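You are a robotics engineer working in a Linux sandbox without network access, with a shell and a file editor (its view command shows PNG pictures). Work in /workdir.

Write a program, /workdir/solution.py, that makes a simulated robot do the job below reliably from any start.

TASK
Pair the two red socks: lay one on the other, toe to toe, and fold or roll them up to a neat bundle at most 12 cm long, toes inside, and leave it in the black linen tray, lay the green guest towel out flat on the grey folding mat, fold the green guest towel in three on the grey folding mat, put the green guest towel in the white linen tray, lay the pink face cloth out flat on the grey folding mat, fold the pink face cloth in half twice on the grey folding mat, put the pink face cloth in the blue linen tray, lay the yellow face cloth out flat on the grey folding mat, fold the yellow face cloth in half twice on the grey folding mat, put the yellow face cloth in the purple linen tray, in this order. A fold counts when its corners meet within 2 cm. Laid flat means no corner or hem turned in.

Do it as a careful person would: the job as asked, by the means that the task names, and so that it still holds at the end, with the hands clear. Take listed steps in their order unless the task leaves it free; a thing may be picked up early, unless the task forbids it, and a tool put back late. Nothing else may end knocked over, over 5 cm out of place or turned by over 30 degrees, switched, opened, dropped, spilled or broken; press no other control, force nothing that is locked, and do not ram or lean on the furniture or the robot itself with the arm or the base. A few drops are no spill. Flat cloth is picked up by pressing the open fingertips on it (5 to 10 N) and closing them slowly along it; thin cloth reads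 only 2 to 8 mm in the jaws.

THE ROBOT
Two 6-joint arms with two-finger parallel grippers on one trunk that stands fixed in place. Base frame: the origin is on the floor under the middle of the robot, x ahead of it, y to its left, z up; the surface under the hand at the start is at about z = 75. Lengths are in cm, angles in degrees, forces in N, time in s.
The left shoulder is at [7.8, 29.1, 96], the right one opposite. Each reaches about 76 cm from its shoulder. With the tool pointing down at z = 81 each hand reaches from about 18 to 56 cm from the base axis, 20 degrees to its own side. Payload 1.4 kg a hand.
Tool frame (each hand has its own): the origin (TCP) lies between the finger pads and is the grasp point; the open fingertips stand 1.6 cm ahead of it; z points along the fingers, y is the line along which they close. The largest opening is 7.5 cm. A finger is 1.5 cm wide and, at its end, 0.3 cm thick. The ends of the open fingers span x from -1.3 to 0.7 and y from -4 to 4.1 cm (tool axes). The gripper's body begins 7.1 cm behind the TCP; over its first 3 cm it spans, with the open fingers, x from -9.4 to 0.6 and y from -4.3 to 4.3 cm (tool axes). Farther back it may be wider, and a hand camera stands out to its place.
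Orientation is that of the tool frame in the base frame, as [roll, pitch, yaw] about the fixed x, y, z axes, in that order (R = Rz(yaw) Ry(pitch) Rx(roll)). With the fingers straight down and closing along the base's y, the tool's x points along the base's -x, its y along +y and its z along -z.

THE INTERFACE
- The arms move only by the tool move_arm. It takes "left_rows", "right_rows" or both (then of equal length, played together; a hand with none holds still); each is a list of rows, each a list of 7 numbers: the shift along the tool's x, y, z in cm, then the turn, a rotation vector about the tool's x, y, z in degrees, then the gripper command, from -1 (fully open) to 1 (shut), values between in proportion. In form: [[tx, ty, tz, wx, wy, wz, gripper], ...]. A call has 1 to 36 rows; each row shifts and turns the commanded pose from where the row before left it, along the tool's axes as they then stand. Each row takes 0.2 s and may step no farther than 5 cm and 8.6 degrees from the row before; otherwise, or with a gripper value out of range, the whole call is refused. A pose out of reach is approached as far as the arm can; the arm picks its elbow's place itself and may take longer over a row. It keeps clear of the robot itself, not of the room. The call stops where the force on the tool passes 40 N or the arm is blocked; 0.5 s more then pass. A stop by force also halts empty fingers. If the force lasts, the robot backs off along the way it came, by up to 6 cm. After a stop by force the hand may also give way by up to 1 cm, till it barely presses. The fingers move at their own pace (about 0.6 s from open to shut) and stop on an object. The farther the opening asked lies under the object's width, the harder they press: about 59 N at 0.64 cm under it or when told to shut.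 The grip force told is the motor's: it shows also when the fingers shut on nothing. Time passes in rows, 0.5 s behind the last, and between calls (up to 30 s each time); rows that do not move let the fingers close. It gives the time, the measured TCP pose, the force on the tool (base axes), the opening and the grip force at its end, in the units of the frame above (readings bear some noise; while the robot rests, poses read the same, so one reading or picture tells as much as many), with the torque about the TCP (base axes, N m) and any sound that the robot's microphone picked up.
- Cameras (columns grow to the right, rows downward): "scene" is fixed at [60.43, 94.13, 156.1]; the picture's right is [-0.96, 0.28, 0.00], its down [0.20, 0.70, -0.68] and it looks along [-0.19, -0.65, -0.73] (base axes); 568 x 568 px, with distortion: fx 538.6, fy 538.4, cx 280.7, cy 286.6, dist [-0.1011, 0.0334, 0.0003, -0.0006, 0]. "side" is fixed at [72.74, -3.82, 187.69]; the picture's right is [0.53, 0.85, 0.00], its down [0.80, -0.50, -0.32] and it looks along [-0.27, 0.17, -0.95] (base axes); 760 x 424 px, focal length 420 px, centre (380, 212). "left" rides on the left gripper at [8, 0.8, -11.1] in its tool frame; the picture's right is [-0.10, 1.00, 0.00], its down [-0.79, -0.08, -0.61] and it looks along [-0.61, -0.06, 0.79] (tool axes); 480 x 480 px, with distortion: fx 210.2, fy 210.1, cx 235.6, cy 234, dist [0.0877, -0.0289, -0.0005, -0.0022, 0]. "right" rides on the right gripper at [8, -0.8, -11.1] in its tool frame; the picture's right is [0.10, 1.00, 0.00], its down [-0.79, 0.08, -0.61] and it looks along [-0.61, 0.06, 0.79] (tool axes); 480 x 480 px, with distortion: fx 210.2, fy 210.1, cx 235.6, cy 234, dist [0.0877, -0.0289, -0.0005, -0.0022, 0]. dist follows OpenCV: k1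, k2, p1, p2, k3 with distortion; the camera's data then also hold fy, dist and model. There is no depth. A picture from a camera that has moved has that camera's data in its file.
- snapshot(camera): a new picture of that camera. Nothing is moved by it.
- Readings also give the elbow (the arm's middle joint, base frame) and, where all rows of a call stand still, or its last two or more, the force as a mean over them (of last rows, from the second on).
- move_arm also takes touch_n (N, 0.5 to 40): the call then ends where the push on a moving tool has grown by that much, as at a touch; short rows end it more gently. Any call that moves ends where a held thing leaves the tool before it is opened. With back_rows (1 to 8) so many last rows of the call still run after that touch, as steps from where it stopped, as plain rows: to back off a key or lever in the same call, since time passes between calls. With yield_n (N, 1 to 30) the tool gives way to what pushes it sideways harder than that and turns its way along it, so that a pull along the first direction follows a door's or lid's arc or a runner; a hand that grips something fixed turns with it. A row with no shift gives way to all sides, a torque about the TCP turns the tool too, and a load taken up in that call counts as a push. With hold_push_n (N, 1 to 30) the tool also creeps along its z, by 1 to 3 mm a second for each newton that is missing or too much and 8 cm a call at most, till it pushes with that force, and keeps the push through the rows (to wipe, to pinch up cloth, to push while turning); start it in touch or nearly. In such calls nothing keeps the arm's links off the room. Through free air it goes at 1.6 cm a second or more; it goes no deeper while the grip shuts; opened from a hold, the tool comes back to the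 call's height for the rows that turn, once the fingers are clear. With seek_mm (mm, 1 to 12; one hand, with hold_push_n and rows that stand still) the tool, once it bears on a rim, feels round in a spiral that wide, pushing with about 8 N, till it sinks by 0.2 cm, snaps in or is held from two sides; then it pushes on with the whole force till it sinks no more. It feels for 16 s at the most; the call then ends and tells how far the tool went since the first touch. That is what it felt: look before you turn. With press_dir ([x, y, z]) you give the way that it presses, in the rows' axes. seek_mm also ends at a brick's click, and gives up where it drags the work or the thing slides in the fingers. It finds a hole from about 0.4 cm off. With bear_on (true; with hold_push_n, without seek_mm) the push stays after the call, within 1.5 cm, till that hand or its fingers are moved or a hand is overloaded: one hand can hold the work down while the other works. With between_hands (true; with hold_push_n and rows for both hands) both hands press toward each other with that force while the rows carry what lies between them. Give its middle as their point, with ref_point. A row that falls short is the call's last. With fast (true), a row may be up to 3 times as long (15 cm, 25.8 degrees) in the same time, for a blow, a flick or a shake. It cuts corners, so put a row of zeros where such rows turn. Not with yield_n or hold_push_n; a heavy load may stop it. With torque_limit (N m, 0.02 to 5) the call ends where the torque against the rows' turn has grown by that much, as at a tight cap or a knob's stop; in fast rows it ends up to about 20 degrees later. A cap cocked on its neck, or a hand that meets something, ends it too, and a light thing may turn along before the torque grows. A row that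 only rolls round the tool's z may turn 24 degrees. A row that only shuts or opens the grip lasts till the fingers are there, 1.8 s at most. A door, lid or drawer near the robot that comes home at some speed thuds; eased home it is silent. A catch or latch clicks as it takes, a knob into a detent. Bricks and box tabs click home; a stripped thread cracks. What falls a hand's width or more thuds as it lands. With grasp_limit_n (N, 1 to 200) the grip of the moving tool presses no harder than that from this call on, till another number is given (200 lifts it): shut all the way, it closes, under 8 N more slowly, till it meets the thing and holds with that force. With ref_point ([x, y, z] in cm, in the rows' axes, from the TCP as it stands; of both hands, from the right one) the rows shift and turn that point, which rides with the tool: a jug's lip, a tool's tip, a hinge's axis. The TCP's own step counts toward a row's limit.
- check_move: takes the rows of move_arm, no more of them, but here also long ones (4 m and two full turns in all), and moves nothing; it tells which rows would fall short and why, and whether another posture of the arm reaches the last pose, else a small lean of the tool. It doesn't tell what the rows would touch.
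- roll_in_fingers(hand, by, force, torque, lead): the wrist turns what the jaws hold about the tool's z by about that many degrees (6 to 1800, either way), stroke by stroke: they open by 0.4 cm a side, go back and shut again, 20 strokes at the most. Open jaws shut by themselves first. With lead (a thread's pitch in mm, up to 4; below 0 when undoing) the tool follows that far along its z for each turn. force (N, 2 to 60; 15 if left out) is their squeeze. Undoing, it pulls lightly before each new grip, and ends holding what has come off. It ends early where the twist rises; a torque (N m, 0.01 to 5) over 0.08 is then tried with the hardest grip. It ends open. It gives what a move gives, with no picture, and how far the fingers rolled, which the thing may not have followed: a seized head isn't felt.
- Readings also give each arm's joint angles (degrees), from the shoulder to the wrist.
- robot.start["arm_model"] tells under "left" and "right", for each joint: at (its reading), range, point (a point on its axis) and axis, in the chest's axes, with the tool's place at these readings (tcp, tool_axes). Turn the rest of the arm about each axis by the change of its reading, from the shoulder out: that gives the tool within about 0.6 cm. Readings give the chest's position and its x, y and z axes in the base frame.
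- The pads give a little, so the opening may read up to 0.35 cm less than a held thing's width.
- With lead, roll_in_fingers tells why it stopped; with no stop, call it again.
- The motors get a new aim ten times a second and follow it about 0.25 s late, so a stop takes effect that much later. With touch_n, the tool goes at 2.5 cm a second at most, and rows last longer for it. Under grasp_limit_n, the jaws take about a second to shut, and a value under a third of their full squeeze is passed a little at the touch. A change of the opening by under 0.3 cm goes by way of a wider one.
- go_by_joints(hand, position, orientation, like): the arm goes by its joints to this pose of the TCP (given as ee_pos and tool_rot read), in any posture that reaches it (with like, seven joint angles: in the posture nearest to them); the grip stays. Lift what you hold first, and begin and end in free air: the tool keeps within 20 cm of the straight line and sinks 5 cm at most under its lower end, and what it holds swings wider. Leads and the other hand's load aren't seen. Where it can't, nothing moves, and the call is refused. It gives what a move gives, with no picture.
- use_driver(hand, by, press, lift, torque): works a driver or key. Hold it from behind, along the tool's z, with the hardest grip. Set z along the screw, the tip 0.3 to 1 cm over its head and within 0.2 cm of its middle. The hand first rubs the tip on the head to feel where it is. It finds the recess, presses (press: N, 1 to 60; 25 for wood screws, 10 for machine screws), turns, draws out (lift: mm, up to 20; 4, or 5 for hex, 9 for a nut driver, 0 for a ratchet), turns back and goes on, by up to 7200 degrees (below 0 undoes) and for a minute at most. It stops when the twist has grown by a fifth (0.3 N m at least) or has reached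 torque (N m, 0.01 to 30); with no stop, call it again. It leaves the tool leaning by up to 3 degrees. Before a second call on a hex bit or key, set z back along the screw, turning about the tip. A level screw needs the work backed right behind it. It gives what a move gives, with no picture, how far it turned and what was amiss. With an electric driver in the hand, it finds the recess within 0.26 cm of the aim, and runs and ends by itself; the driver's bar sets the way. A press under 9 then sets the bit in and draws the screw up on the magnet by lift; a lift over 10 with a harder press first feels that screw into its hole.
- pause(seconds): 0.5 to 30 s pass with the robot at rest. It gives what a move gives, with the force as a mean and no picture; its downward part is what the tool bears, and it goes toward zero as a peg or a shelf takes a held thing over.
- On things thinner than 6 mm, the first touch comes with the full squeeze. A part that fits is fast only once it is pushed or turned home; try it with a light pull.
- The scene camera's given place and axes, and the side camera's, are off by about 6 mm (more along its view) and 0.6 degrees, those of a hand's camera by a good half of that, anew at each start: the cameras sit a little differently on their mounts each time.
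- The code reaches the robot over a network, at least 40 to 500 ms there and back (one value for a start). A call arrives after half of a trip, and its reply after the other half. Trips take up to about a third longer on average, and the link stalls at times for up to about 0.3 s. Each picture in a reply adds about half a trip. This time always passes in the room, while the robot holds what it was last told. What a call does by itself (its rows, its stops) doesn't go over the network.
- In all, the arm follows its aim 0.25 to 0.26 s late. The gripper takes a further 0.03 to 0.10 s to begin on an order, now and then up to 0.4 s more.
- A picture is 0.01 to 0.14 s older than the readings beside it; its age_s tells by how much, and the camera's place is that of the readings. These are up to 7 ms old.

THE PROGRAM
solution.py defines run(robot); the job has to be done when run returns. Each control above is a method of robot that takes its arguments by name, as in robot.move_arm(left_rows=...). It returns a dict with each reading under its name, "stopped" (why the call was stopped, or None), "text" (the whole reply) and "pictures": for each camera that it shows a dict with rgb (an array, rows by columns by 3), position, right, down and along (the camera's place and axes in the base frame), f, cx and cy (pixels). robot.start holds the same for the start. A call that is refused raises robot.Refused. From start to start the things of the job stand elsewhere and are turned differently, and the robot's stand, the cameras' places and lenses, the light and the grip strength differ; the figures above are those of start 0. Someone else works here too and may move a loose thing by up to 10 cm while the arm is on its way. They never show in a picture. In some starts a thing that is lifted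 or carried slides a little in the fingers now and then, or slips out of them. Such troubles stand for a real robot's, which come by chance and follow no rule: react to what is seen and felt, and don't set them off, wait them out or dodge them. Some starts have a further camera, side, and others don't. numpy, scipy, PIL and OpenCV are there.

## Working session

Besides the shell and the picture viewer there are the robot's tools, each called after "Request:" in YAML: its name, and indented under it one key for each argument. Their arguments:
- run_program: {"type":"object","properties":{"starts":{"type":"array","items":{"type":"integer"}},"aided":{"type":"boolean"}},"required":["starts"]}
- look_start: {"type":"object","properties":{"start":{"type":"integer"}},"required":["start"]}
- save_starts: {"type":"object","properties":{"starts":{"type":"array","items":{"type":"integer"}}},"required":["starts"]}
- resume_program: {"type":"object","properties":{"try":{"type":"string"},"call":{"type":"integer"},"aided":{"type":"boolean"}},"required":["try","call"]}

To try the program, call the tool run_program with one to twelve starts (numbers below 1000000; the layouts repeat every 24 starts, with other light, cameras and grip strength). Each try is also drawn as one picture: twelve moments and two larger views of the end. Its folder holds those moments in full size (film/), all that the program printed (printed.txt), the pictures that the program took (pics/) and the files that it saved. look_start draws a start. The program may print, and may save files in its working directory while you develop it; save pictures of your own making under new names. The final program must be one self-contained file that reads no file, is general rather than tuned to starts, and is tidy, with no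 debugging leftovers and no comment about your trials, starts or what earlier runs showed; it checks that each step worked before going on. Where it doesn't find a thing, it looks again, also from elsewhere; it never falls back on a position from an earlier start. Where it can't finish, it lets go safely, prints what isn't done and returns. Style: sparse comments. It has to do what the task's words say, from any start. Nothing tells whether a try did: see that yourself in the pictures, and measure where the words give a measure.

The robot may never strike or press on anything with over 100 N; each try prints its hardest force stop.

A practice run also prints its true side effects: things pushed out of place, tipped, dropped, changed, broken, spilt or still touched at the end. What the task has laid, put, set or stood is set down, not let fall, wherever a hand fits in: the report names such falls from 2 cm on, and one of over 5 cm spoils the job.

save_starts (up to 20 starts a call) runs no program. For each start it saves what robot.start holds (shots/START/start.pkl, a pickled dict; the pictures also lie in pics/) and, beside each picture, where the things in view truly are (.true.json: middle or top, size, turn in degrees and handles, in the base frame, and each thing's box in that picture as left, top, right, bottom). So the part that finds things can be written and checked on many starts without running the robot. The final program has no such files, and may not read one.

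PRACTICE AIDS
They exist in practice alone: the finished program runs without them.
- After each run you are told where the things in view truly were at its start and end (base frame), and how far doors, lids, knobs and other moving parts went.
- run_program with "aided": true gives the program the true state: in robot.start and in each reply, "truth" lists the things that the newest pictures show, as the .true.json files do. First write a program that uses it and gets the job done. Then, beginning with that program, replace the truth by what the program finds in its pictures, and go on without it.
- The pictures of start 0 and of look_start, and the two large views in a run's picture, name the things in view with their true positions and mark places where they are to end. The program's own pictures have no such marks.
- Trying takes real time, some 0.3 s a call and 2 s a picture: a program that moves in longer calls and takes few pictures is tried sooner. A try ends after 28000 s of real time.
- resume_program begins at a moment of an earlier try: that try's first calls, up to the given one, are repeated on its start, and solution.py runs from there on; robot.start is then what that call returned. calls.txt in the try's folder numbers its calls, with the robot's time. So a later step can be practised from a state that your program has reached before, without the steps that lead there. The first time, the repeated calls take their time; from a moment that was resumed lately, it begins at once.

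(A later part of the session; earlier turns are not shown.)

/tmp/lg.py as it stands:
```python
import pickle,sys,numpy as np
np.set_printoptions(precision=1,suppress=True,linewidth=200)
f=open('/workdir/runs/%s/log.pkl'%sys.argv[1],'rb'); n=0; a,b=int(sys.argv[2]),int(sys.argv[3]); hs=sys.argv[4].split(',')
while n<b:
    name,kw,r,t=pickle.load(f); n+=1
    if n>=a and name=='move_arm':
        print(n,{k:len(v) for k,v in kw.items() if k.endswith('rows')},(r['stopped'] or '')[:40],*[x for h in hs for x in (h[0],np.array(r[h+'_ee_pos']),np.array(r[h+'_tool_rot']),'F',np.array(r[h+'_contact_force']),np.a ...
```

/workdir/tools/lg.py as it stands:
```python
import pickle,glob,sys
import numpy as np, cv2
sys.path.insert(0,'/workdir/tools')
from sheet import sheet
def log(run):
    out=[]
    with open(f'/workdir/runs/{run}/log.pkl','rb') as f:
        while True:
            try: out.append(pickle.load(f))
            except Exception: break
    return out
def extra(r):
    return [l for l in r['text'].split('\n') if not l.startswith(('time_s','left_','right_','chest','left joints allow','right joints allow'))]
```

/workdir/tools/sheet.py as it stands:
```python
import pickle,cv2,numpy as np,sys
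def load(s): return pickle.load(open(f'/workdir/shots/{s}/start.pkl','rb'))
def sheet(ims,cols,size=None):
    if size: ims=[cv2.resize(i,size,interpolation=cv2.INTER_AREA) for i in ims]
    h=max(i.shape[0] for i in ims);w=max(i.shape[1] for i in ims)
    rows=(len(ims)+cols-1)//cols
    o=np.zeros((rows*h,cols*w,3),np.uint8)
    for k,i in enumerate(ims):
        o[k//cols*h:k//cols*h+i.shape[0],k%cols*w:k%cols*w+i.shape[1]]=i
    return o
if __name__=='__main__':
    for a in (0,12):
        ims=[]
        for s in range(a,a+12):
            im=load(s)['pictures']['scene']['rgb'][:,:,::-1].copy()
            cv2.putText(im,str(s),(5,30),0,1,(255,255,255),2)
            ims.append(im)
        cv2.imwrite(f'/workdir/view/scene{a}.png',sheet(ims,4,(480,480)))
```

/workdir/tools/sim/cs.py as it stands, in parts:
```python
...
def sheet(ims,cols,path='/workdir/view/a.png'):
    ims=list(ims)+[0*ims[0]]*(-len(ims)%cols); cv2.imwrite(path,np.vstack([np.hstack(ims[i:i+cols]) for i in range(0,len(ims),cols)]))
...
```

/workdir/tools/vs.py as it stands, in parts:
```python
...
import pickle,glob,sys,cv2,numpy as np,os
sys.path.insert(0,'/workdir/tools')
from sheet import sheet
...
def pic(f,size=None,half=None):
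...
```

View /workdir/view/b.png

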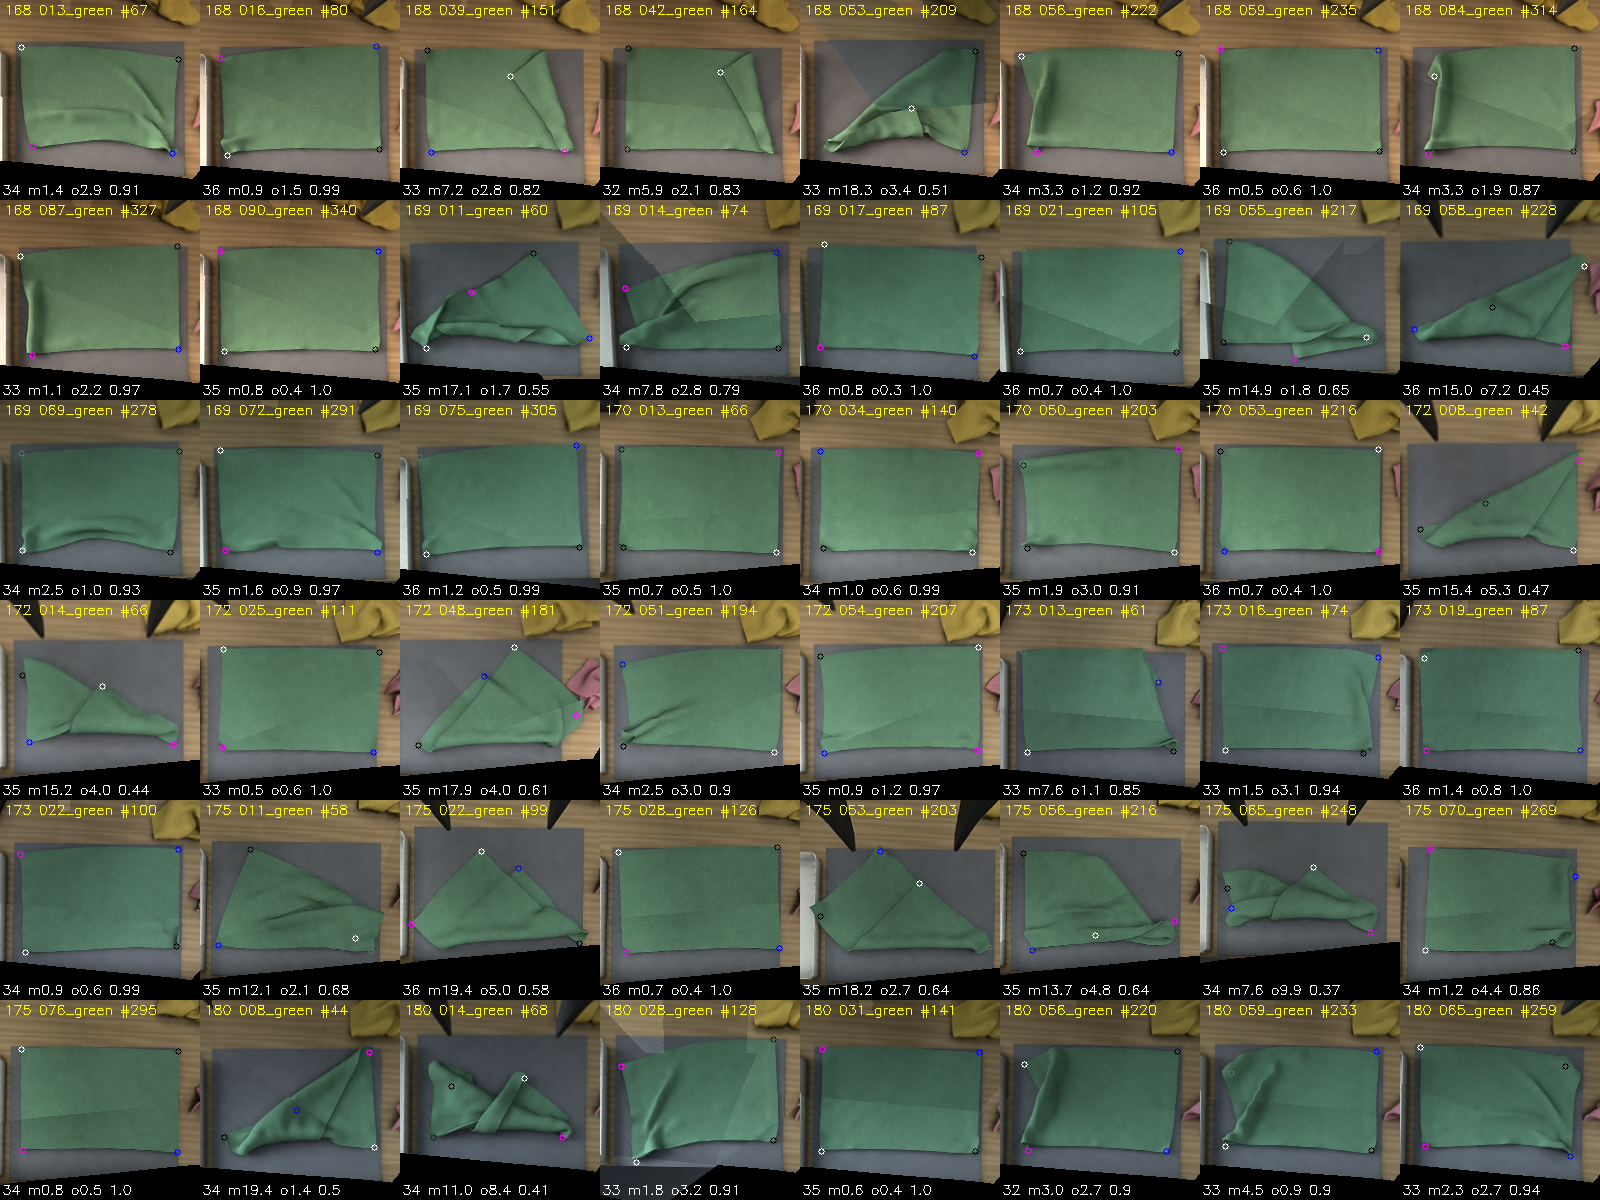

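```bash
cd /workdir && export OMP_NUM_THREADS=1 && ls runs/041_start173/v | sed -n 44,56p | tr '\n' ' '; python3 tools/vs.py 5 320 '041_start173/v/04[6-9]*' '041_start173/v/05[0-9]*' '041_start173/v/060*'; python3 /tmp/lg.py 041_start173 180 186 right | cut -c1-220
```

```text
044_green.pkl 045_corner.pkl 046_corner.pkl 047_green.pkl 048_close.pkl 049_green.pkl 050_close.pkl 051_close.pkl 052_green.pkl 053_close.pkl 054_green.pkl 055_close.pkl 056_green.pkl 15
180 {'left_rows': 11, 'right_rows': 11}  r [47.6 -0.4 78.1] [ 172.9   30.4 -152.1] F [ 0.2 -0.7  5. ] [33.7 46.3  0.  89.4 13.3 85.8  5. ]
181 {'left_rows': 21, 'right_rows': 21}  r [ 51.8   6.  102.9] [-149.5   -8.3  -36.8] F [2.6 2.2 1.2] [  42.9   46.2    0.    37.9   64.5   91.8 -103. ]
182 {'left_rows': 11, 'right_rows': 11} stopped in row 7 (right hand): the force r [ 51.9   2.7 103.1] [-155.2  -13.7  -36.6] F [-1.  -0.6 -0.5] [  41.9   44.2    0.    40.    68.5   97.3 -106.4]
183 {'left_rows': 12, 'right_rows': 12}  r [28.5  3.  78.3] [176.4  11.4 -35.1] F [ 5.   2.1 11.3] [ 57.2  42.    0.   92.   49.2  78.5 -88.4]
184 {'left_rows': 8, 'right_rows': 8}  r [25.2  1.3 82.6] [172.   14.  -36.1] F [ 0.2  0.5 -0.5] [ 58.5  35.    0.   93.8  58.3  75.5 -87.2]
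185 {'left_rows': 28, 'right_rows': 28}  r [ 19.3 -48.8  98.4] [179.3   4.3 124.8] F [ 0.2  0.1 -0.2] [-55.2  -3.5   0.  106.7  72.6  89.3   0. ]
```

View /workdir/view/a.png

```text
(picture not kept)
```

```bash
cd /workdir && python3 - <<'E'
import glob,json,numpy as np
n=0;tot=0
for run in sorted(glob.glob('/workdir/runs/0[1-4]*_start*')):
    try: R=[json.loads(l) for l in open(run+'/res.jsonl')]
    except Exception: continue
    fl=[r for r in R if r.get('what') in('flat','half','part','third','quarter','stowed') and r.get('top')]
    tot+=len(fl)
    hi=[(r['what'],r['n'],r['name'][:5],r['top']) for r in fl if r['top']>86]
    if hi: print(run.split('/')[-1],len(hi),hi[:3])
print(tot)
E
```

```text
041_start173 10 [('flat', 193, 'green', 103.6), ('flat', 201, 'green', 100.2), ('flat', 215, 'green', 100.2)]
1723
```

```bash
cd /workdir && export OMP_NUM_THREADS=1 && grep -n "BLOCKED *=" src/*.py; for s in 168 169 170 172 173 175 180; do echo "== $s"; grep -E "PLAN (part|third|stow)|NOTE (part|third|stowed|again)|UPSET|   !" runs/041_start$s/say.txt | cut -c1-235; done
```

```text
src/d_rig.py:4:BLOCKED = 10.0  # plans that cost this much can't be carried out
== 168
[#80 217/1015] PLAN part 3.45 ['left','right'] [0.0,-1.0] {'short': 2.2}
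[#97 250/1144] NOTE part False [24.8,28.4,26.1,25.8] misfit 0.53 off 2.21 err 1.28 0.69 77.4 [[48.4,5.3,77.3],[24.6,1.0,77.4],[23.0,17.5,75.7],[48.3,19.0,75.6]]
[#101 256/1161] PLAN third 5.26 ['left','right'] [0.2,-1.0] {'short': 0.4}
[#118 292/1306] NOTE third True [25.5,14.7,26.7,13.2] misfit 0.78 off 1.63 err 2.99 0.37 77.7 [[49.1,5.0,76.2],[23.7,2.0,75.9],[23.1,13.8,75.8],[48.5,15.7,75.6]]
[#122 297/1316] UPSET dev: skip stow
[#235 575/2483] PLAN part 3.68 ['left','right'] [0.0,-1.0] {'short': 2.2}
[#252 609/2607] NOTE part True [24.8,26.2,26.2,26.2] misfit 0.59 off 1.02 err 1.0 0.68 77.3 [[50.5,4.3,76.8],[25.7,3.8,76.6],[25.1,17.7,76.1],[50.5,17.6,76.0]]
[#256 614/2618] PLAN third 3.32 ['left','right'] [0.0,1.0] {'short': 0.4}
[#273 650/2754] NOTE third True [13.3,25.7,12.9,26.6] misfit 0.63 off 1.44 err 1.6 0.34 78.5 [[50.2,3.3,77.8],[25.5,4.2,76.4],[25.4,-7.0,77.2],[49.7,-7.7,76.9]]
[#277 656/2768] UPSET dev: skip stow
[#340 807/3347] PLAN part 3.71 ['left','right'] [0.0,-1.0] {'short': 2.2}
== 169
[#15 46/258]    ! stopped in row 17 (left hand): the held thing left the tool; the commanded pose is now the measured one
[#69 199/963]    ! left hand out of reach: row 1 (row 1: the arm can't take that pose from this posture; short by 0.0 cm and 3.0 degrees)
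[#87 245/1140] PLAN part 17.12 ['left','right'] [-0.0,-1.0] {'short': 2.2}
[#87 245/1140] UPSET can't get hold of the green guest towel
[#105 288/1296] PLAN part 4.06 ['left','right'] [-0.0,-1.0] {'short': 2.2}
[#122 319/1429] NOTE part True [24.5,27.6,26.1,25.4] misfit 0.54 off 1.39 err 1.06 0.67 77.4 [[49.9,4.3,77.3],[25.4,2.9,77.4],[25.3,18.7,76.0],[50.6,17.3,75.6]]
[#126 326/1445] PLAN third 3.18 ['left','right'] [0.0,1.0] {'short': 0.4}
[#132 340/1481]    ! stopped in row 2 (right hand): the held thing left the tool; the commanded pose is now the measured one
[#144 367/1610] NOTE third True [14.0,25.5,12.8,26.6] misfit 1.19 off 1.39 err 3.5 0.34 78.8 [[49.8,1.3,77.3],[25.5,2.4,77.2],[28.0,-7.9,77.4],[49.4,-9.9,76.6]]
[#148 373/1625] UPSET dev: skip stow
[#158 398/1726]    ! stopped in row 5 (right hand): the held thing left the tool; the commanded pose is now the measured one
[#300 752/3255]    ! left hand out of reach: row 1 (row 1: the arm can't take that pose from this posture; short by 0.0 cm and 3.0 degrees)
== 170
[#66 175/947] PLAN part 4.09 ['left','right'] [0.0,1.0] {'short': 2.2}
[#83 210/1079] NOTE part False [28.0,25.0,26.4,26.2] misfit 0.67 off 1.82 err 1.19 0.69 77.2 [[48.7,-13.1,77.1],[23.6,-10.7,76.2],[22.8,-26.4,75.6],[47.7,-27.3,76.3]]
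[#87 215/1092] PLAN third 13.88 ['right','left'] [0.1,1.0] {'short': 0.4}
[#87 215/1092] UPSET can't get hold of the green guest towel
[#140 353/1744] PLAN part 3.03 ['right','left'] [0.0,1.0] {'short': 2.2}
[#147 376/1826]    ! stopped in row 11 (right hand): the held thing left the tool; the commanded pose is now the measured one
[#159 391/1900] NOTE part False [24.2,29.3,25.8,30.2] misfit 4.19 off 3.96 err 7.09 0.68 78.7 [[39.7,3.2,75.6],[21.6,-13.2,77.8],[22.1,-26.9,75.6],[47.7,-26.6,75.6]]
[#159 391/1900] UPSET the green guest towel lies askew
[#171 418/2035]    ! stopped in row 7 (right hand): the held thing left the tool; the commanded pose is now the measured one
[#216 535/2583] PLAN part 2.91 ['right','left'] [0.0,1.0] {'short': 2.2}
[#236 578/2749] NOTE part True [26.3,24.9,24.8,25.2] misfit 0.43 off 1.28 err 1.35 0.64 79.0 [[23.6,-14.9,76.4],[45.8,-13.6,76.2],[48.7,-26.1,75.6],[23.1,-26.3,75.7]]
[#240 584/2762] PLAN third 5.89 ['left','right'] [0.0,-1.0] {'short': 0.4}
[#256 615/2882] NOTE third False [12.4,27.2,12.3,26.5] misfit 0.49 off 2.0 err 4.44 0.33 78.7 [[23.5,-12.5,77.6],[46.3,-12.2,77.7],[48.8,-2.8,77.9],[23.9,-3.0,78.1]]
[#262 625/2904] PLAN stow 5.39 ['right'] [1.0,0.0] {'sbite': 4.3,'sdip': 13.0,'ahead': 0.3,'hdip': 4.0}
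[#275 655/3066] NOTE stowed False [25.1,11.6,27.1,12.8] misfit 0.96 off 1.85 err 4.05 0.32 81.0 [[21.0,5.4,79.9],[43.0,8.8,77.4],[42.7,19.3,77.5],[18.4,11.5,77.5]]
[#295 695/3246]    ! stopped in row 4 (right hand): the force on the tool passed its limit at 41 N (the readings are from after the stop); the commanded pose is now the measured one
== 172
[#111 317/1584] PLAN part 4.06 ['left','right'] [0.0,1.0] {'short': 2.2}
[#128 353/1739] NOTE part True [26.2,25.0,26.3,26.3] misfit 0.94 off 1.12 err 1.04 0.68 77.3 [[22.0,-15.9,76.9],[47.2,-18.4,76.6],[47.0,-4.8,76.2],[22.3,-2.7,75.6]]
[#132 360/1759] PLAN third 5.45 ['left','right'] [0.1,1.0] {'short': 0.4}
[#150 407/1965] NOTE third True [14.4,25.1,13.8,26.4] misfit 0.96 off 1.34 err 2.92 0.37 77.9 [[22.4,-12.9,76.7],[47.7,-14.9,76.4],[48.7,-4.3,76.2],[23.3,-0.5,77.0]]
[#154 412/1979] UPSET dev: skip stow
[#207 550/2635] PLAN part 3.74 ['left','right'] [-0.0,1.0] {'short': 2.2}
[#224 584/2780] NOTE part True [27.4,24.8,26.1,26.0] misfit 0.68 off 1.16 err 1.42 0.68 77.2 [[22.1,-2.2,76.0],[47.2,-3.6,77.2],[48.0,-17.8,75.6],[22.5,-17.8,75.6]]
[#228 590/2795] PLAN third 5.08 ['left','right'] [0.0,1.0] {'short': 0.4}
[#247 634/2962] NOTE third True [14.3,25.0,13.6,26.2] misfit 0.54 off 1.17 err 3.59 0.37 77.9 [[23.2,-0.5,76.3],[48.4,-4.5,76.2],[47.5,-14.3,75.6],[22.1,-12.6,75.7]]
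[#253 643/2986] PLAN stow 10.69 ['right'] [0.0,-1.0] {'sbite': 4.3,'sdip': 13.0,'ahead': 0.3,'hdip': 4.0}
[#266 672/3134] NOTE stowed False [23.4,14.1,22.4,13.9] misfit 3.65 off 2.83 err 11.85 0.29 80.8 [[22.3,31.1,76.1],[36.9,29.7,75.8],[31.8,25.0,75.7],[32.2,27.1,75.7]]
[#270 677/3146] UPSET the green guest towel isn't in its tray
== 173
[#35 92/447]    ! right hand out of reach: row 2 (row 2: the arm would meet the robot's body; short by 0.7 cm and 0.0 degrees)
[#100 259/1189] PLAN part 2.67 ['left','right'] [-0.0,-1.0] {'short': 2.2}
[#117 296/1344] NOTE part True [24.8,27.9,26.4,25.7] misfit 0.75 off 1.65 err 1.6 0.69 77.4 [[48.7,11.5,76.9],[23.4,9.0,76.5],[23.5,24.7,76.6],[48.5,25.0,75.6]]
[#121 301/1362] PLAN third 3.44 ['left','right'] [0.1,-1.0] {'short': 0.4}
[#138 337/1525] NOTE third True [25.0,14.2,26.6,13.4] misfit 0.8 off 1.37 err 3.2 0.37 77.5 [[49.2,7.7,76.2],[23.8,4.8,76.1],[23.7,16.5,76.1],[49.1,18.0,75.6]]
[#144 346/1541] PLAN stow 2.35 ['left'] [-1.0,0.1] {'sbite': 4.3,'sdip': 13.0,'ahead': 0.3,'hdip': 4.0}
[#157 373/1708] NOTE stowed False [12.6,26.1,15.4,26.4] misfit 0.29 off 2.31 err 4.54 0.36 78.7 [[47.2,45.2,76.3],[21.7,43.3,76.2],[22.6,54.4,75.7],[47.6,53.7,75.7]]
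[#238 547/2774]    ! right hand out of reach: row 1 (row 1: the arm can't take that pose from this posture; short by 0.0 cm and 4.0 degrees)
== 175
[#38 110/527]    ! stopped in row 4 (right hand): the held thing left the tool; the commanded pose is now the measured one
[#108 311/1467]    ! right hand out of reach: row 1 (row 1: the arm can't take that pose from this posture; short by 0.0 cm and 3.0 degrees)
[#109 313/1476]    ! stopped in row 5 (right hand): the force on the tool passed its limit at 43 N (the readings are from after the stop); the commanded pose is now the measured one
[#126 360/1658] PLAN part 4.53 ['left','right'] [-0.0,1.0] {'short': 2.2}
[#143 389/1781] NOTE part True [25.9,27.8,25.0,27.9] misfit 0.64 off 1.71 err 2.42 0.73 77.4 [[22.9,-18.7,75.8],[48.3,-18.2,75.6],[47.6,-0.8,76.2],[23.1,-2.2,76.2]]
[#147 394/1796] PLAN third 4.47 ['left','right'] [0.0,-1.0] {'short': 0.4}
[#162 424/1919] NOTE third True [26.1,13.0,26.0,14.4] misfit 0.47 off 1.3 err 2.83 0.36 78.4 [[22.7,8.4,77.8],[47.5,9.6,78.4],[47.4,-1.7,76.2],[23.0,-2.2,76.2]]
[#166 431/1934] UPSET dev: skip stow
[#180 464/2087]    ! left hand out of reach: row 1 (row 1: the arm can't take that pose from this posture; short by 0.0 cm and 5.0 degrees)
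[#200 514/2324]    ! left hand out of reach: row 1 (row 1: the arm can't take that pose from this posture; short by 0.0 cm and 3.0 degrees)
[#220 560/2496]    ! stopped in row 4 (right hand): the force on the tool passed its limit at 40 N (the readings are from after the stop); the commanded pose is now the measured one
[#245 629/2789]    ! left hand out of reach: row 1 (row 1: the arm can't take that pose from this posture; short by 0.0 cm and 5.0 degrees)
[#295 752/3284] PLAN part 4.13 ['left','right'] [0.0,1.0] {'short': 2.2}
[#310 780/3399] NOTE part True [26.0,26.4,24.7,26.9] misfit 0.61 off 0.79 err 1.67 0.69 77.7 [[22.8,-18.3,75.7],[48.3,-17.8,75.6],[46.6,-3.4,76.6],[23.9,-3.2,76.9]]
== 180
[#141 366/1792] PLAN part 3.06 ['left','right'] [-0.0,-1.0] {'short': 2.2}
[#158 399/1932] NOTE part True [24.8,26.6,26.4,26.5] misfit 0.43 off 1.22 err 1.14 0.68 77.0 [[48.9,7.7,76.4],[24.0,6.1,76.2],[23.8,20.4,75.8],[49.3,20.5,75.6]]
[#162 405/1949] PLAN third 5.26 ['left','right'] [0.0,1.0] {'short': 0.4}
[#179 439/2103] NOTE third True [13.3,26.6,13.0,26.5] misfit 0.53 off 1.38 err 1.61 0.36 78.2 [[49.8,6.0,76.4],[24.3,6.3,76.3],[24.6,-4.2,77.3],[49.5,-4.6,78.2]]
[#183 446/2118] UPSET dev: skip stow
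```

```bash
cd /workdir && cat src/d_rig.py
```

```text
# ---------------------------------------------------------------- motion

CRUISE_Z = 85.0
BLOCKED = 10.0  # plans that cost this much can't be carried out

# tilts (about x and y) and spins (about z) by which a carrying hand may depart from the axes wished for
OFFSETS = np.array(sorted(((x, y, spin) for x in range(-72, 73, 8) for y in range(-72, 73, 8) if math.hypot(x, y) < 73
                           for spin in (0, 15, -15, 30, -30, 50, -50, 75, -75)), key=norm), float)
OFFSET_TURNS = (Rotation.from_rotvec(OFFSETS * [1, 1, 0], degrees=True)
                * Rotation.from_rotvec(OFFSETS * [0, 0, 1], degrees=True)).as_matrix()


def between(a, b, t):
    return a[0] + t * (b[0] - a[0]), a[1] @ rot(t * rotvec(a[1].T @ b[1]))


def other(hand):
    return HANDS[1 - HANDS.index(hand)]


def jaws(opening):
    return 1 - 2 * min(opening, 7.5) / 7.5


def tip_pose(tip, R):
    return tip - TIP * R[..., 2], R


def parked(hand):
    yaw = 55 * SIDE[hand]
    return at(arm_base(hand) + 22 * toward(yaw), 97), tool_frame(yaw)


class Rig:
    """Moves the hands and takes pictures, all in true poses."""

    def __init__(self, robot):
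        self.robot, self.now, self.world = robot, robot.start, World()
        self.command = {h: self.reading(h) for h in HANDS}
        self.grip = {h: jaws(self.gap(h)) for h in HANDS}

    def reading(self, hand):
        R = Rotation.from_euler("xyz", self.now[hand + "_tool_rot"], degrees=True).as_matrix()
        return np.array(self.now[hand + "_ee_pos"], float), R

    def pose(self, hand):
        return self.world.true_pose(hand, self.reading(hand))

    def tip(self, hand):
        p, R = self.pose(hand)
        return p + TIP * R[:, 2]

    def aim(self, hand):
        return self.world.true_pose(hand, self.command[hand])

    def gap(self, hand):
        return self.now[hand + "_finger_gap"]

    def force(self, hand):
        return np.array(self.now.get(hand + "_mean force", self.now[hand + "_contact_force"]), float)

    def mask_arms(self, view):
        for h in HANDS:
            p, R = self.reading(h)
            if h == view.name:
                view.free[310:, 60:440] = 0
                for s in (-1, 1):
                    y = self.gap(h) / 2
                    finger = [(1.3, y - 0.5, 1.9), (1.3, y + 0.9, 1.9), (1.0, y + 2.9, -5.5), (1.0, y - 0.5, -7),
                              (-5, y - 0.6, -7), (-1.5, y - 0.6, 1.6)]
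                    uv = view.project(p + (np.array(finger) * [1, s, 1]) @ R.T)
                    cv2.fillConvexPoly(view.free, cv2.convexHull(uv[uv[:, 0] > -1e3].astype(np.int32)), 0.0)
                continue
            pts = forward(h, inverse(h, *self.pose(h)))[2]
            for uv, depth, r in zip(view.project(pts), (pts - view.pos) @ view.R[:, 2], OUTER_RADII + 0.7):
                if depth > r and uv[0] > -1e3:
                    cv2.circle(view.free, (int(uv[0]), int(uv[1])), int(view.K[0, 0] * r / depth) + 2, 0.0, -1)
        return view

    def view_of(self, name, pic, **options):
        view = self.mask_arms(View(name, pic))
        return self.world.place(view, self.reading(name) if name in HANDS else None, **options)

    def look(self, name, **options):
        return self.view_of(name, self.robot.snapshot(camera=name)["pictures"][name], **options)

    # planning

    def room(self, hand, p, R):
        """For many poses: the room left to joint limits, robot and table, and the arm's balls."""
        q = self.world.read_joints(hand, p, R)
        pts = forward(hand, q)[2]
        slack = np.minimum(q - LIMITS[:, 0], LIMITS[:, 1] - q).min(1)
        height = (p[:, 2:] + R[:, 2] @ HAND_BALLS[:, :3].T - HAND_BALLS[:, 5]).min(1)
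        return np.min([slack / 4, body_gap(hand, pts) - 1.2, height], 0), pts

    def choose(self, wishes, rise=0.0):
        """wishes: hand -> (fingertip, axes to choose from, their costs). Returns the cost and each hand's choice."""
        ranked = []
        for h, (tip, Rs, cost) in wishes.items():
            room, pts = self.room(h, *tip_pose(tip, Rs))
            if rise:
                room = np.minimum(room, self.room(h, *tip_pose(tip + rise * UP, Rs))[0])
            cost = cost + (room < 0) * (BLOCKED - 5 * room) + 0.3 * np.clip(1.5 - room, 0, 1.5)
            order = np.argsort(cost)[:120]
            ranked.append((order, cost[order], pts[order]))
        if len(ranked) == 1:
            return ranked[0][1][0], {h: ranked[0][0][0] for h in wishes}
        (ia, ca, a), (ib, cb, b) = ranked
        if arm_gaps(a[:1], b[:1]) > 3.5:
            return ca[0] + cb[0], dict(zip(wishes, (ia[0], ib[0])))
        gap = arm_gaps(a, b)
        total = ca[:, None] + cb + 0.6 * np.maximum(3.5 - gap, 0) + (gap < 1.2) * BLOCKED
        i, j = np.unravel_index(total.argmin(), total.shape)
        return total[i, j], dict(zip(wishes, (ia[i], ib[j])))

    def route(self, paths, square=False):
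        """paths: hand -> list of (fingertip, axes wished for). Returns the worst cost and poses within reach.
        With `square` the hand rather not turns in a way that would make flat cloth hang askew."""
        poses, last, worst = {h: [] for h in paths}, {}, 0.0
        for stops in zip(*paths.values()):
            for count in (60, len(OFFSETS)):
                offsets, wishes = OFFSETS[:count], {}
                for h, (tip, R) in zip(paths, stops):
                    cost = ((offsets / [40, 40, 45]) ** 2 + ((offsets - last.get(h, offsets)) / 40) ** 2).sum(1)
                    cost += square * ((offsets[:, :2] @ R[:2, 1]) ** 2 + offsets[:, 2] ** 2) / 12 ** 2
                    wishes[h] = (tip, OFFSET_TURNS[:count] @ R, cost)
                cost, chosen = self.choose(wishes)
                if cost < 0.5:
                    break
            worst = max(worst, cost)
            for h, i in chosen.items():
                last[h] = 0.7 * OFFSETS[i]
                poses[h].append(tip_pose(wishes[h][0], wishes[h][1][i]))
        return worst, poses

    def swing(self, starts, goals):
        """Poses along the joints' straight way, kept high in between, and the least room on it."""
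        t, poses, pts, room = np.linspace(0, 1, 13)[:, None], {}, [], 9.0
        for h in HANDS:
            a, b = starts[h], goals.get(h, starts[h])
            q = (1 - t) * inverse(h, *a) + t * inverse(h, *b)
            q[1:-1] = np.clip(q[1:-1], *LIMITS.T)
            p, R, _ = forward(h, q)
            ramps = [end[0][2] + 1.5 * np.linalg.norm(p[:, :2] - end[0][:2], axis=1) for end in (a, b)]
            p[:, 2] = np.maximum(p[:, 2], np.minimum(np.minimum(*ramps), CRUISE_Z + TIP))
            left, balls = self.room(h, p, R)
            pts.append(balls)
            if h in goals:
                poses[h], room = list(zip(p, R))[1:], min(room, left[1:-1].min() - min(left[0], left[-1], 0) + 0.4)
        gap = np.diag(arm_gaps(*pts))
        needed = np.minimum(np.minimum(gap[0] + 4 * t[:, 0], gap[-1] + 4 - 4 * t[:, 0]), 4.3)
        return poses, min(room, (gap - needed)[1:-1].min() + 0.5)

    # moving

    def play(self, tracks, onward=0, **options):
        """tracks: hand -> list of (position, axes, grip), one a row. Returns why it ended early, or None.
        Up to `onward` times it goes on past a row that falls short or the loss of what a hand held."""
        count, first = max(len(t) for t in tracks.values()), 0
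        while first < count:
            rows = {}
            for h, track in tracks.items():
                p, R = self.command[h]
                rows[h + "_rows"] = []
                for i in range(first, min(first + 36, count)):
                    *pose, g = track[min(i, len(track) - 1)]
                    p2, R2, _ = forward(h, self.world.read_joints(h, *pose))
                    shift, turn = R.T @ (p2 - p), rotvec(R.T @ R2)
                    share = 1 / max(1.0, norm(shift) / 4.95, norm(turn) / 8.5)
                    shift, turn = shift * share * (norm(shift) > 0.02), turn * share * (norm(turn) > 0.05)
                    rows[h + "_rows"].append([float(v) for v in (*shift, *turn, g)])
                    p, R = p + R @ shift, R @ rot(turn)
                self.command[h], self.grip[h] = (p, R), g
            self.now = self.robot.move_arm(**rows, **options)
            why = self.now["stopped"] or next((s for s in self.now["text"].split("\n") if "out of reach" in s), None)
            if not why:
                first += 36
                continue
            for h in tracks:
                self.command[h] = self.reading(h)
            row = re.search(r"row (\d+)", why)
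            if not (onward and row and ("out of reach" in why or "left the tool" in why)):
                return why
            first, onward = first + max(1, int(row.group(1))), onward - 1
        return None

    def go(self, poses, step, grip=None, ease=False, **options):
        """Straight through each hand's list of poses, at `step` cm a row at most; the hands pass theirs together."""
        ways = {h: [self.aim(h)] + p for h, p in poses.items()}
        legs = np.max([[max(norm(b[0] - a[0]) / step, norm(rotvec(a[1].T @ b[1])) / 7.8,
                            np.abs(wrap(inverse(h, *b) - inverse(h, *a)))[:3].max() / 8, 1e-3)
                        for a, b in zip(way, way[1:])] for h, way in ways.items()], 0)
        clock = np.r_[0, np.cumsum(legs)]
        marks = np.linspace(0, clock[-1], math.ceil(clock[-1]) + 1)[1:]
        if ease:
            marks = np.r_[marks[:-1], clock[-1] - marks[0] * vec(0.35, 0, 0)]
        stops = np.interp(marks, clock, np.arange(len(clock)) * (1 - 1e-9))
        return self.play({h: [(*between(way[int(s)], way[int(s) + 1], s % 1), self.grip[h] if grip is None else grip)
                              for s in stops] for h, way in ways.items()}, **options)

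    def carry(self, paths, step=3.5, square=False, **options):
        """paths: hand -> list of (fingertip, axes wished for)."""
        why = self.go(self.route(paths, square)[1], step, onward=4, **options)
        if why and "as much as was asked" not in why:
            raise Upset(why)

    def plan_travel(self, goals):
        """The least room on the best way to the goals, and its legs; the hands move together or in turn."""
        here, aside = {h: self.aim(h) for h in HANDS}, {h: parked(h) for h in HANDS}
        goals = {**aside, **goals}
        plans = [[goals]] + [[{h: goals[h]}, goals] for h in HANDS] + [[{h: aside[h]}, goals] for h in HANDS]
        best = (-1e9, None)
        for plan in plans + [[aside, goals]] + [[{h: aside[h]}, aside, {h: goals[h]}, goals] for h in HANDS]:
            state, legs = dict(here), []
            for leg in plan:
                leg = {h: g for h, g in leg.items() if norm(g[0] - state[h][0]) + norm(g[1] - state[h][1]) > 0.05
                       and not (g is aside[h] and norm(g[0] - state[h][0]) < 3)}
                if leg:
                    legs.append(self.swing(state, leg))
                    state.update(leg)
            room = min((leg[1] for leg in legs), default=0.0)
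            if room > best[0]:
                best = (room, [leg[0] for leg in legs])
            if room >= 0:
                break
        return best

    def part_arms(self):
        """Steps each hand away from the other arm. False if they are well apart already."""
        steps = np.array(list(itertools.product((0, -6, 6), (0, -6, 6), (0, 6))))
        for turn, h in enumerate(HANDS * 2):
            (p, R), (q, S) = self.aim(h), self.aim(other(h))
            room, pts = self.room(h, p + steps, np.array([R] * len(steps)))
            gaps = arm_gaps(pts, self.room(other(h), q[None], S[None])[1])[:, 0]
            if gaps[0] > 10:
                return turn > 0
            self.robot.say("part", h, gaps[0])  #DEV
            self.go({h: [(p + steps[(gaps + 5 * np.minimum(room, 0)).argmax()], R)]}, 3.0)
        return True

    def travel(self, goals):
        """Takes empty hands to their goals; a hand without one stands aside. Returns why they didn't get there, or None."""
        for attempt in range(4):
            room, legs = self.plan_travel(goals)
            if room < -0.5 and attempt < 2 and self.part_arms():
                continue
            why = next(filter(None, (self.go(poses, 4.4, OPEN, ease=True, onward=3) for poses in legs)), None)
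            if not (why and "other arm" in why and self.part_arms()):
                break
        return why
```

```bash
cd /workdir && export OMP_NUM_THREADS=1 && cat /tmp/hf.py; python3 - <<'E'
import glob,json,numpy as np
for run in sorted(glob.glob('/workdir/runs/041_start*')):
    try: R=[json.loads(l) for l in open(run+'/res.jsonl')]
    except Exception: continue
    for r in R:
        if r['what'] in('half','part','third','quarter'):
            C=np.array(r['C']); print(r['no'],r['what'],r['V'].get('comb'),r['V'].get('pat'),r['V'].get('asym'),'err',r['err'],'z',np.sort(C[:,2]-75.3).round(1),'top',r['top'])
E
```

```text
import json,glob,numpy as np,sys
np.set_printoptions(precision=1,suppress=True,linewidth=220,floatmode='fixed',sign=' ')
stage=sys.argv[1]; rows={'left':[],'right':[]}
for p in sys.argv[2:]:
 for f in sorted(glob.glob('/workdir/runs/%s_start*/res.jsonl'%p)):
    R=[json.loads(l) for l in open(f)]
    for i,r in enumerate(R):
        if r['what']==stage and r['C'] and 'grips' in r:
            C0=np.array(r['C0']); C=np.array(r['C']); w=np.array(r['way']); s=-np.array([-w[1],w[0]]); B=np.array([w,s]).T; q0=np.array(r['q0'])
            E=[x for x in R[:i] if x['what']=='ended'][-1]; CE=np.array(E['C'])
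            for h,(pt,ends,out) in r['grips'].items():
                P=[x for x in R[:i] if x['what']=='pinch' and x['hand']==h][-1]; D=[x for x in R[max(0,i-4):i] if x['what']=='drift' and x['hand']==h]
                m=np.linalg.norm(C0[:,:2]-pt,axis=1).argmin(); o=np.argsort(C0[:,:2]@w)[:2]; b=o[np.abs((C0[o,:2]-C0[m,:2])@s).argmin()]
                qb=q0[np.linalg.norm(q0-C0[b,:2],axis=1).argmin()]; qm=q0[np.linalg.norm(q0-C0[m,:2],axis=1).argmin()]
                seen=np.array(D[0]['seen'] or [0,0]) if D else np.zeros(2)
                sk=abs((out-np.degrees(np.arctan2(w[1],w[0]))+180)%360-180)
                rows[h].append([r['no'],sk,P['lean'],P['gap']*10,*((C[m]-C[b])[:2]@B),*((C0[b,:2]-qb)@B),*((C0[m,:2]-qm)@B),*((C[b]-C0[b])[:2]@B),*(seen@B),*((np.array(E['tips'][h])[:2]-ends-seen)@B),E['tips'][h][2]-75.3,*((CE[m,:2]-E['tips'][h][:2])@B),*((C[m]-CE[m])[:2]@B),C[m,2]-75.3,r['V'].get('comb',0)])
for h in rows:
    a=np.array(rows[h]); print(h,'\n   no  skew  lean gap | result w s | bottom-quad | top-quad | bottom moved | seen | tip-plan w s z | corner-tip | release | z comb'); print(a[np.argsort(a[:,4])]); print(np.median(a,0)); print(1.48*np.median(np.abs(a-np.median(a,0)),0))
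168 part 4.0 1.1 None err 1.282 z [0.3 0.4 2.  2.1] top 77.4
168 third 2.6 1.1 None err 2.988 z [0.3 0.5 0.6 0.9] top 77.7
168 part 4.0 1.1 None err 1.002 z [0.7 0.8 1.3 1.5] top 77.3
168 third 2.6 0.0 None err 1.603 z [1.1 1.6 1.9 2.5] top 78.5
169 part 4.0 1.1 None err 1.064 z [0.3 0.7 2.  2.1] top 77.4
169 third 4.0 0.0 None err 3.501 z [1.3 1.9 2.  2.1] top 78.8
170 part 4.0 1.1 None err 1.189 z [0.3 0.9 1.  1.8] top 77.2
170 part 4.0 1.1 None err 7.09 z [0.3 0.3 0.3 2.5] top 78.7
170 part 2.6 1.1 None err 1.352 z [0.3 0.4 0.9 1.1] top 79.0
170 third 4.0 0.0 None err 4.443 z [2.3 2.4 2.6 2.8] top 78.7
171 half 4.0 1.1 -0.3 err 3.002 z [0.3 0.4 0.5 0.7] top 77.6
172 part 4.0 0.0 None err 1.043 z [0.3 0.9 1.3 1.6] top 77.3
172 third 2.6 1.1 None err 2.916 z [0.9 1.1 1.4 1.7] top 77.9
172 part 4.0 0.0 None err 1.425 z [0.3 0.3 0.7 1.9] top 77.2
172 third 2.6 1.1 None err 3.593 z [0.3 0.4 0.9 1. ] top 77.9
173 part 2.6 0.0 None err 1.597 z [0.3 1.2 1.3 1.6] top 77.4
173 third 2.6 1.1 None err 3.2 z [0.3 0.8 0.8 0.9] top 77.5
174 half 2.6 0.0 0.3 err 1.526 z [0.3 0.3 0.9 1.6] top 77.4
174 quarter 4.0 1.1 None err 2.72 z [0.3 0.8 1.8 2.6] top 78.8
174 half 4.0 1.1 0.3 err 2.28 z [1.  1.5 1.6 2.1] top 77.6
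174 quarter 2.6 0.0 None err 2.022 z [0.4 0.9 1.4 2.3] top 78.8
174 half 4.0 1.1 0.3 err 1.703 z [0.3 0.7 0.8 2.6] top 77.9
174 quarter 4.0 0.0 None err 2.341 z [0.3 0.8 1.2 2.4] top 79.5
175 part 4.0 0.0 None err 2.423 z [0.3 0.5 0.9 0.9] top 77.4
175 third 4.0 1.1 None err 2.829 z [0.9 0.9 2.5 3.1] top 78.4
175 part 2.6 0.0 None err 1.674 z [0.3 0.4 1.3 1.6] top 77.7
176 half 4.0 0.0 -0.3 err 2.062 z [0.3 1.  1.6 1.9] top 77.7
176 quarter 2.6 0.0 None err 2.202 z [0.3 0.8 1.  1.9] top 79.7
176 half 2.6 1.1 0.3 err 1.628 z [0.3 0.7 1.  2. ] top 78.1
176 quarter 4.0 1.1 None err 1.616 z [0.3 0.8 1.  1.8] top 79.5
176 half 2.6 1.1 -0.3 err 1.118 z [0.3 0.4 1.8 2.1] top 77.4
176 quarter 2.6 0.0 None err 1.836 z [0.3 0.7 0.8 1.9] top 79.5
177 half 4.0 0.0 0.3 err 1.746 z [0.3 1.1 1.2 2. ] top 77.8
177 quarter 4.0 1.1 None err 2.561 z [0.3 0.4 0.6 1.3] top 78.6
177 half 4.0 1.1 0.3 err 1.7 z [0.3 0.8 0.9 1.5] top 77.9
177 quarter 2.6 1.1 None err 2.9 z [0.3 0.9 1.5 2. ] top 79.6
177 half 4.0 0.0 0.3 err 1.726 z [0.4 0.7 1.6 1.9] top 77.2
177 quarter 4.0 1.1 None err 2.476 z [0.4 1.1 1.5 1.9] top 79.9
180 part 4.0 0.0 None err 1.136 z [0.3 0.5 0.9 1.1] top 77.0
180 third 2.6 1.1 None err 1.609 z [1.  1.1 2.  2.9] top 78.2
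```

```bash
cd /workdir && export OMP_NUM_THREADS=1 && cat > /tmp/sh.py <<'E'
import sys,glob,json
sys.path.insert(0,'/workdir/tools')
from vs import *
ims=[]
for p in sys.argv[2:]:
  for run in sorted(glob.glob('/workdir/runs/%s_start*'%p)):
    try: R=[json.loads(l) for l in open(run+'/res.jsonl')]
    except Exception: continue
    for r in R:
        if r['what'] in sys.argv[1].split(','):
            f=glob.glob(run+'/v/%03d_*.pkl'%r['k'])[0]; im=pic(f,266,17 if 'towel' in r['name'] else 14)
            cv2.putText(im,'%s e%.1f m%.1f c%s p%s'%(r['what'],r['err'] or 0,r['misfit'],r['V'].get('comb'),r['V'].get('pat')),(2,260),0,0.45,(255,255,255),1); ims.append(im)
print(len(ims)); cv2.imwrite('/workdir/view/a.png',sheet(ims[:36],6))
E
python3 /tmp/sh.py half,quarter,third 041
```

```text
28
```

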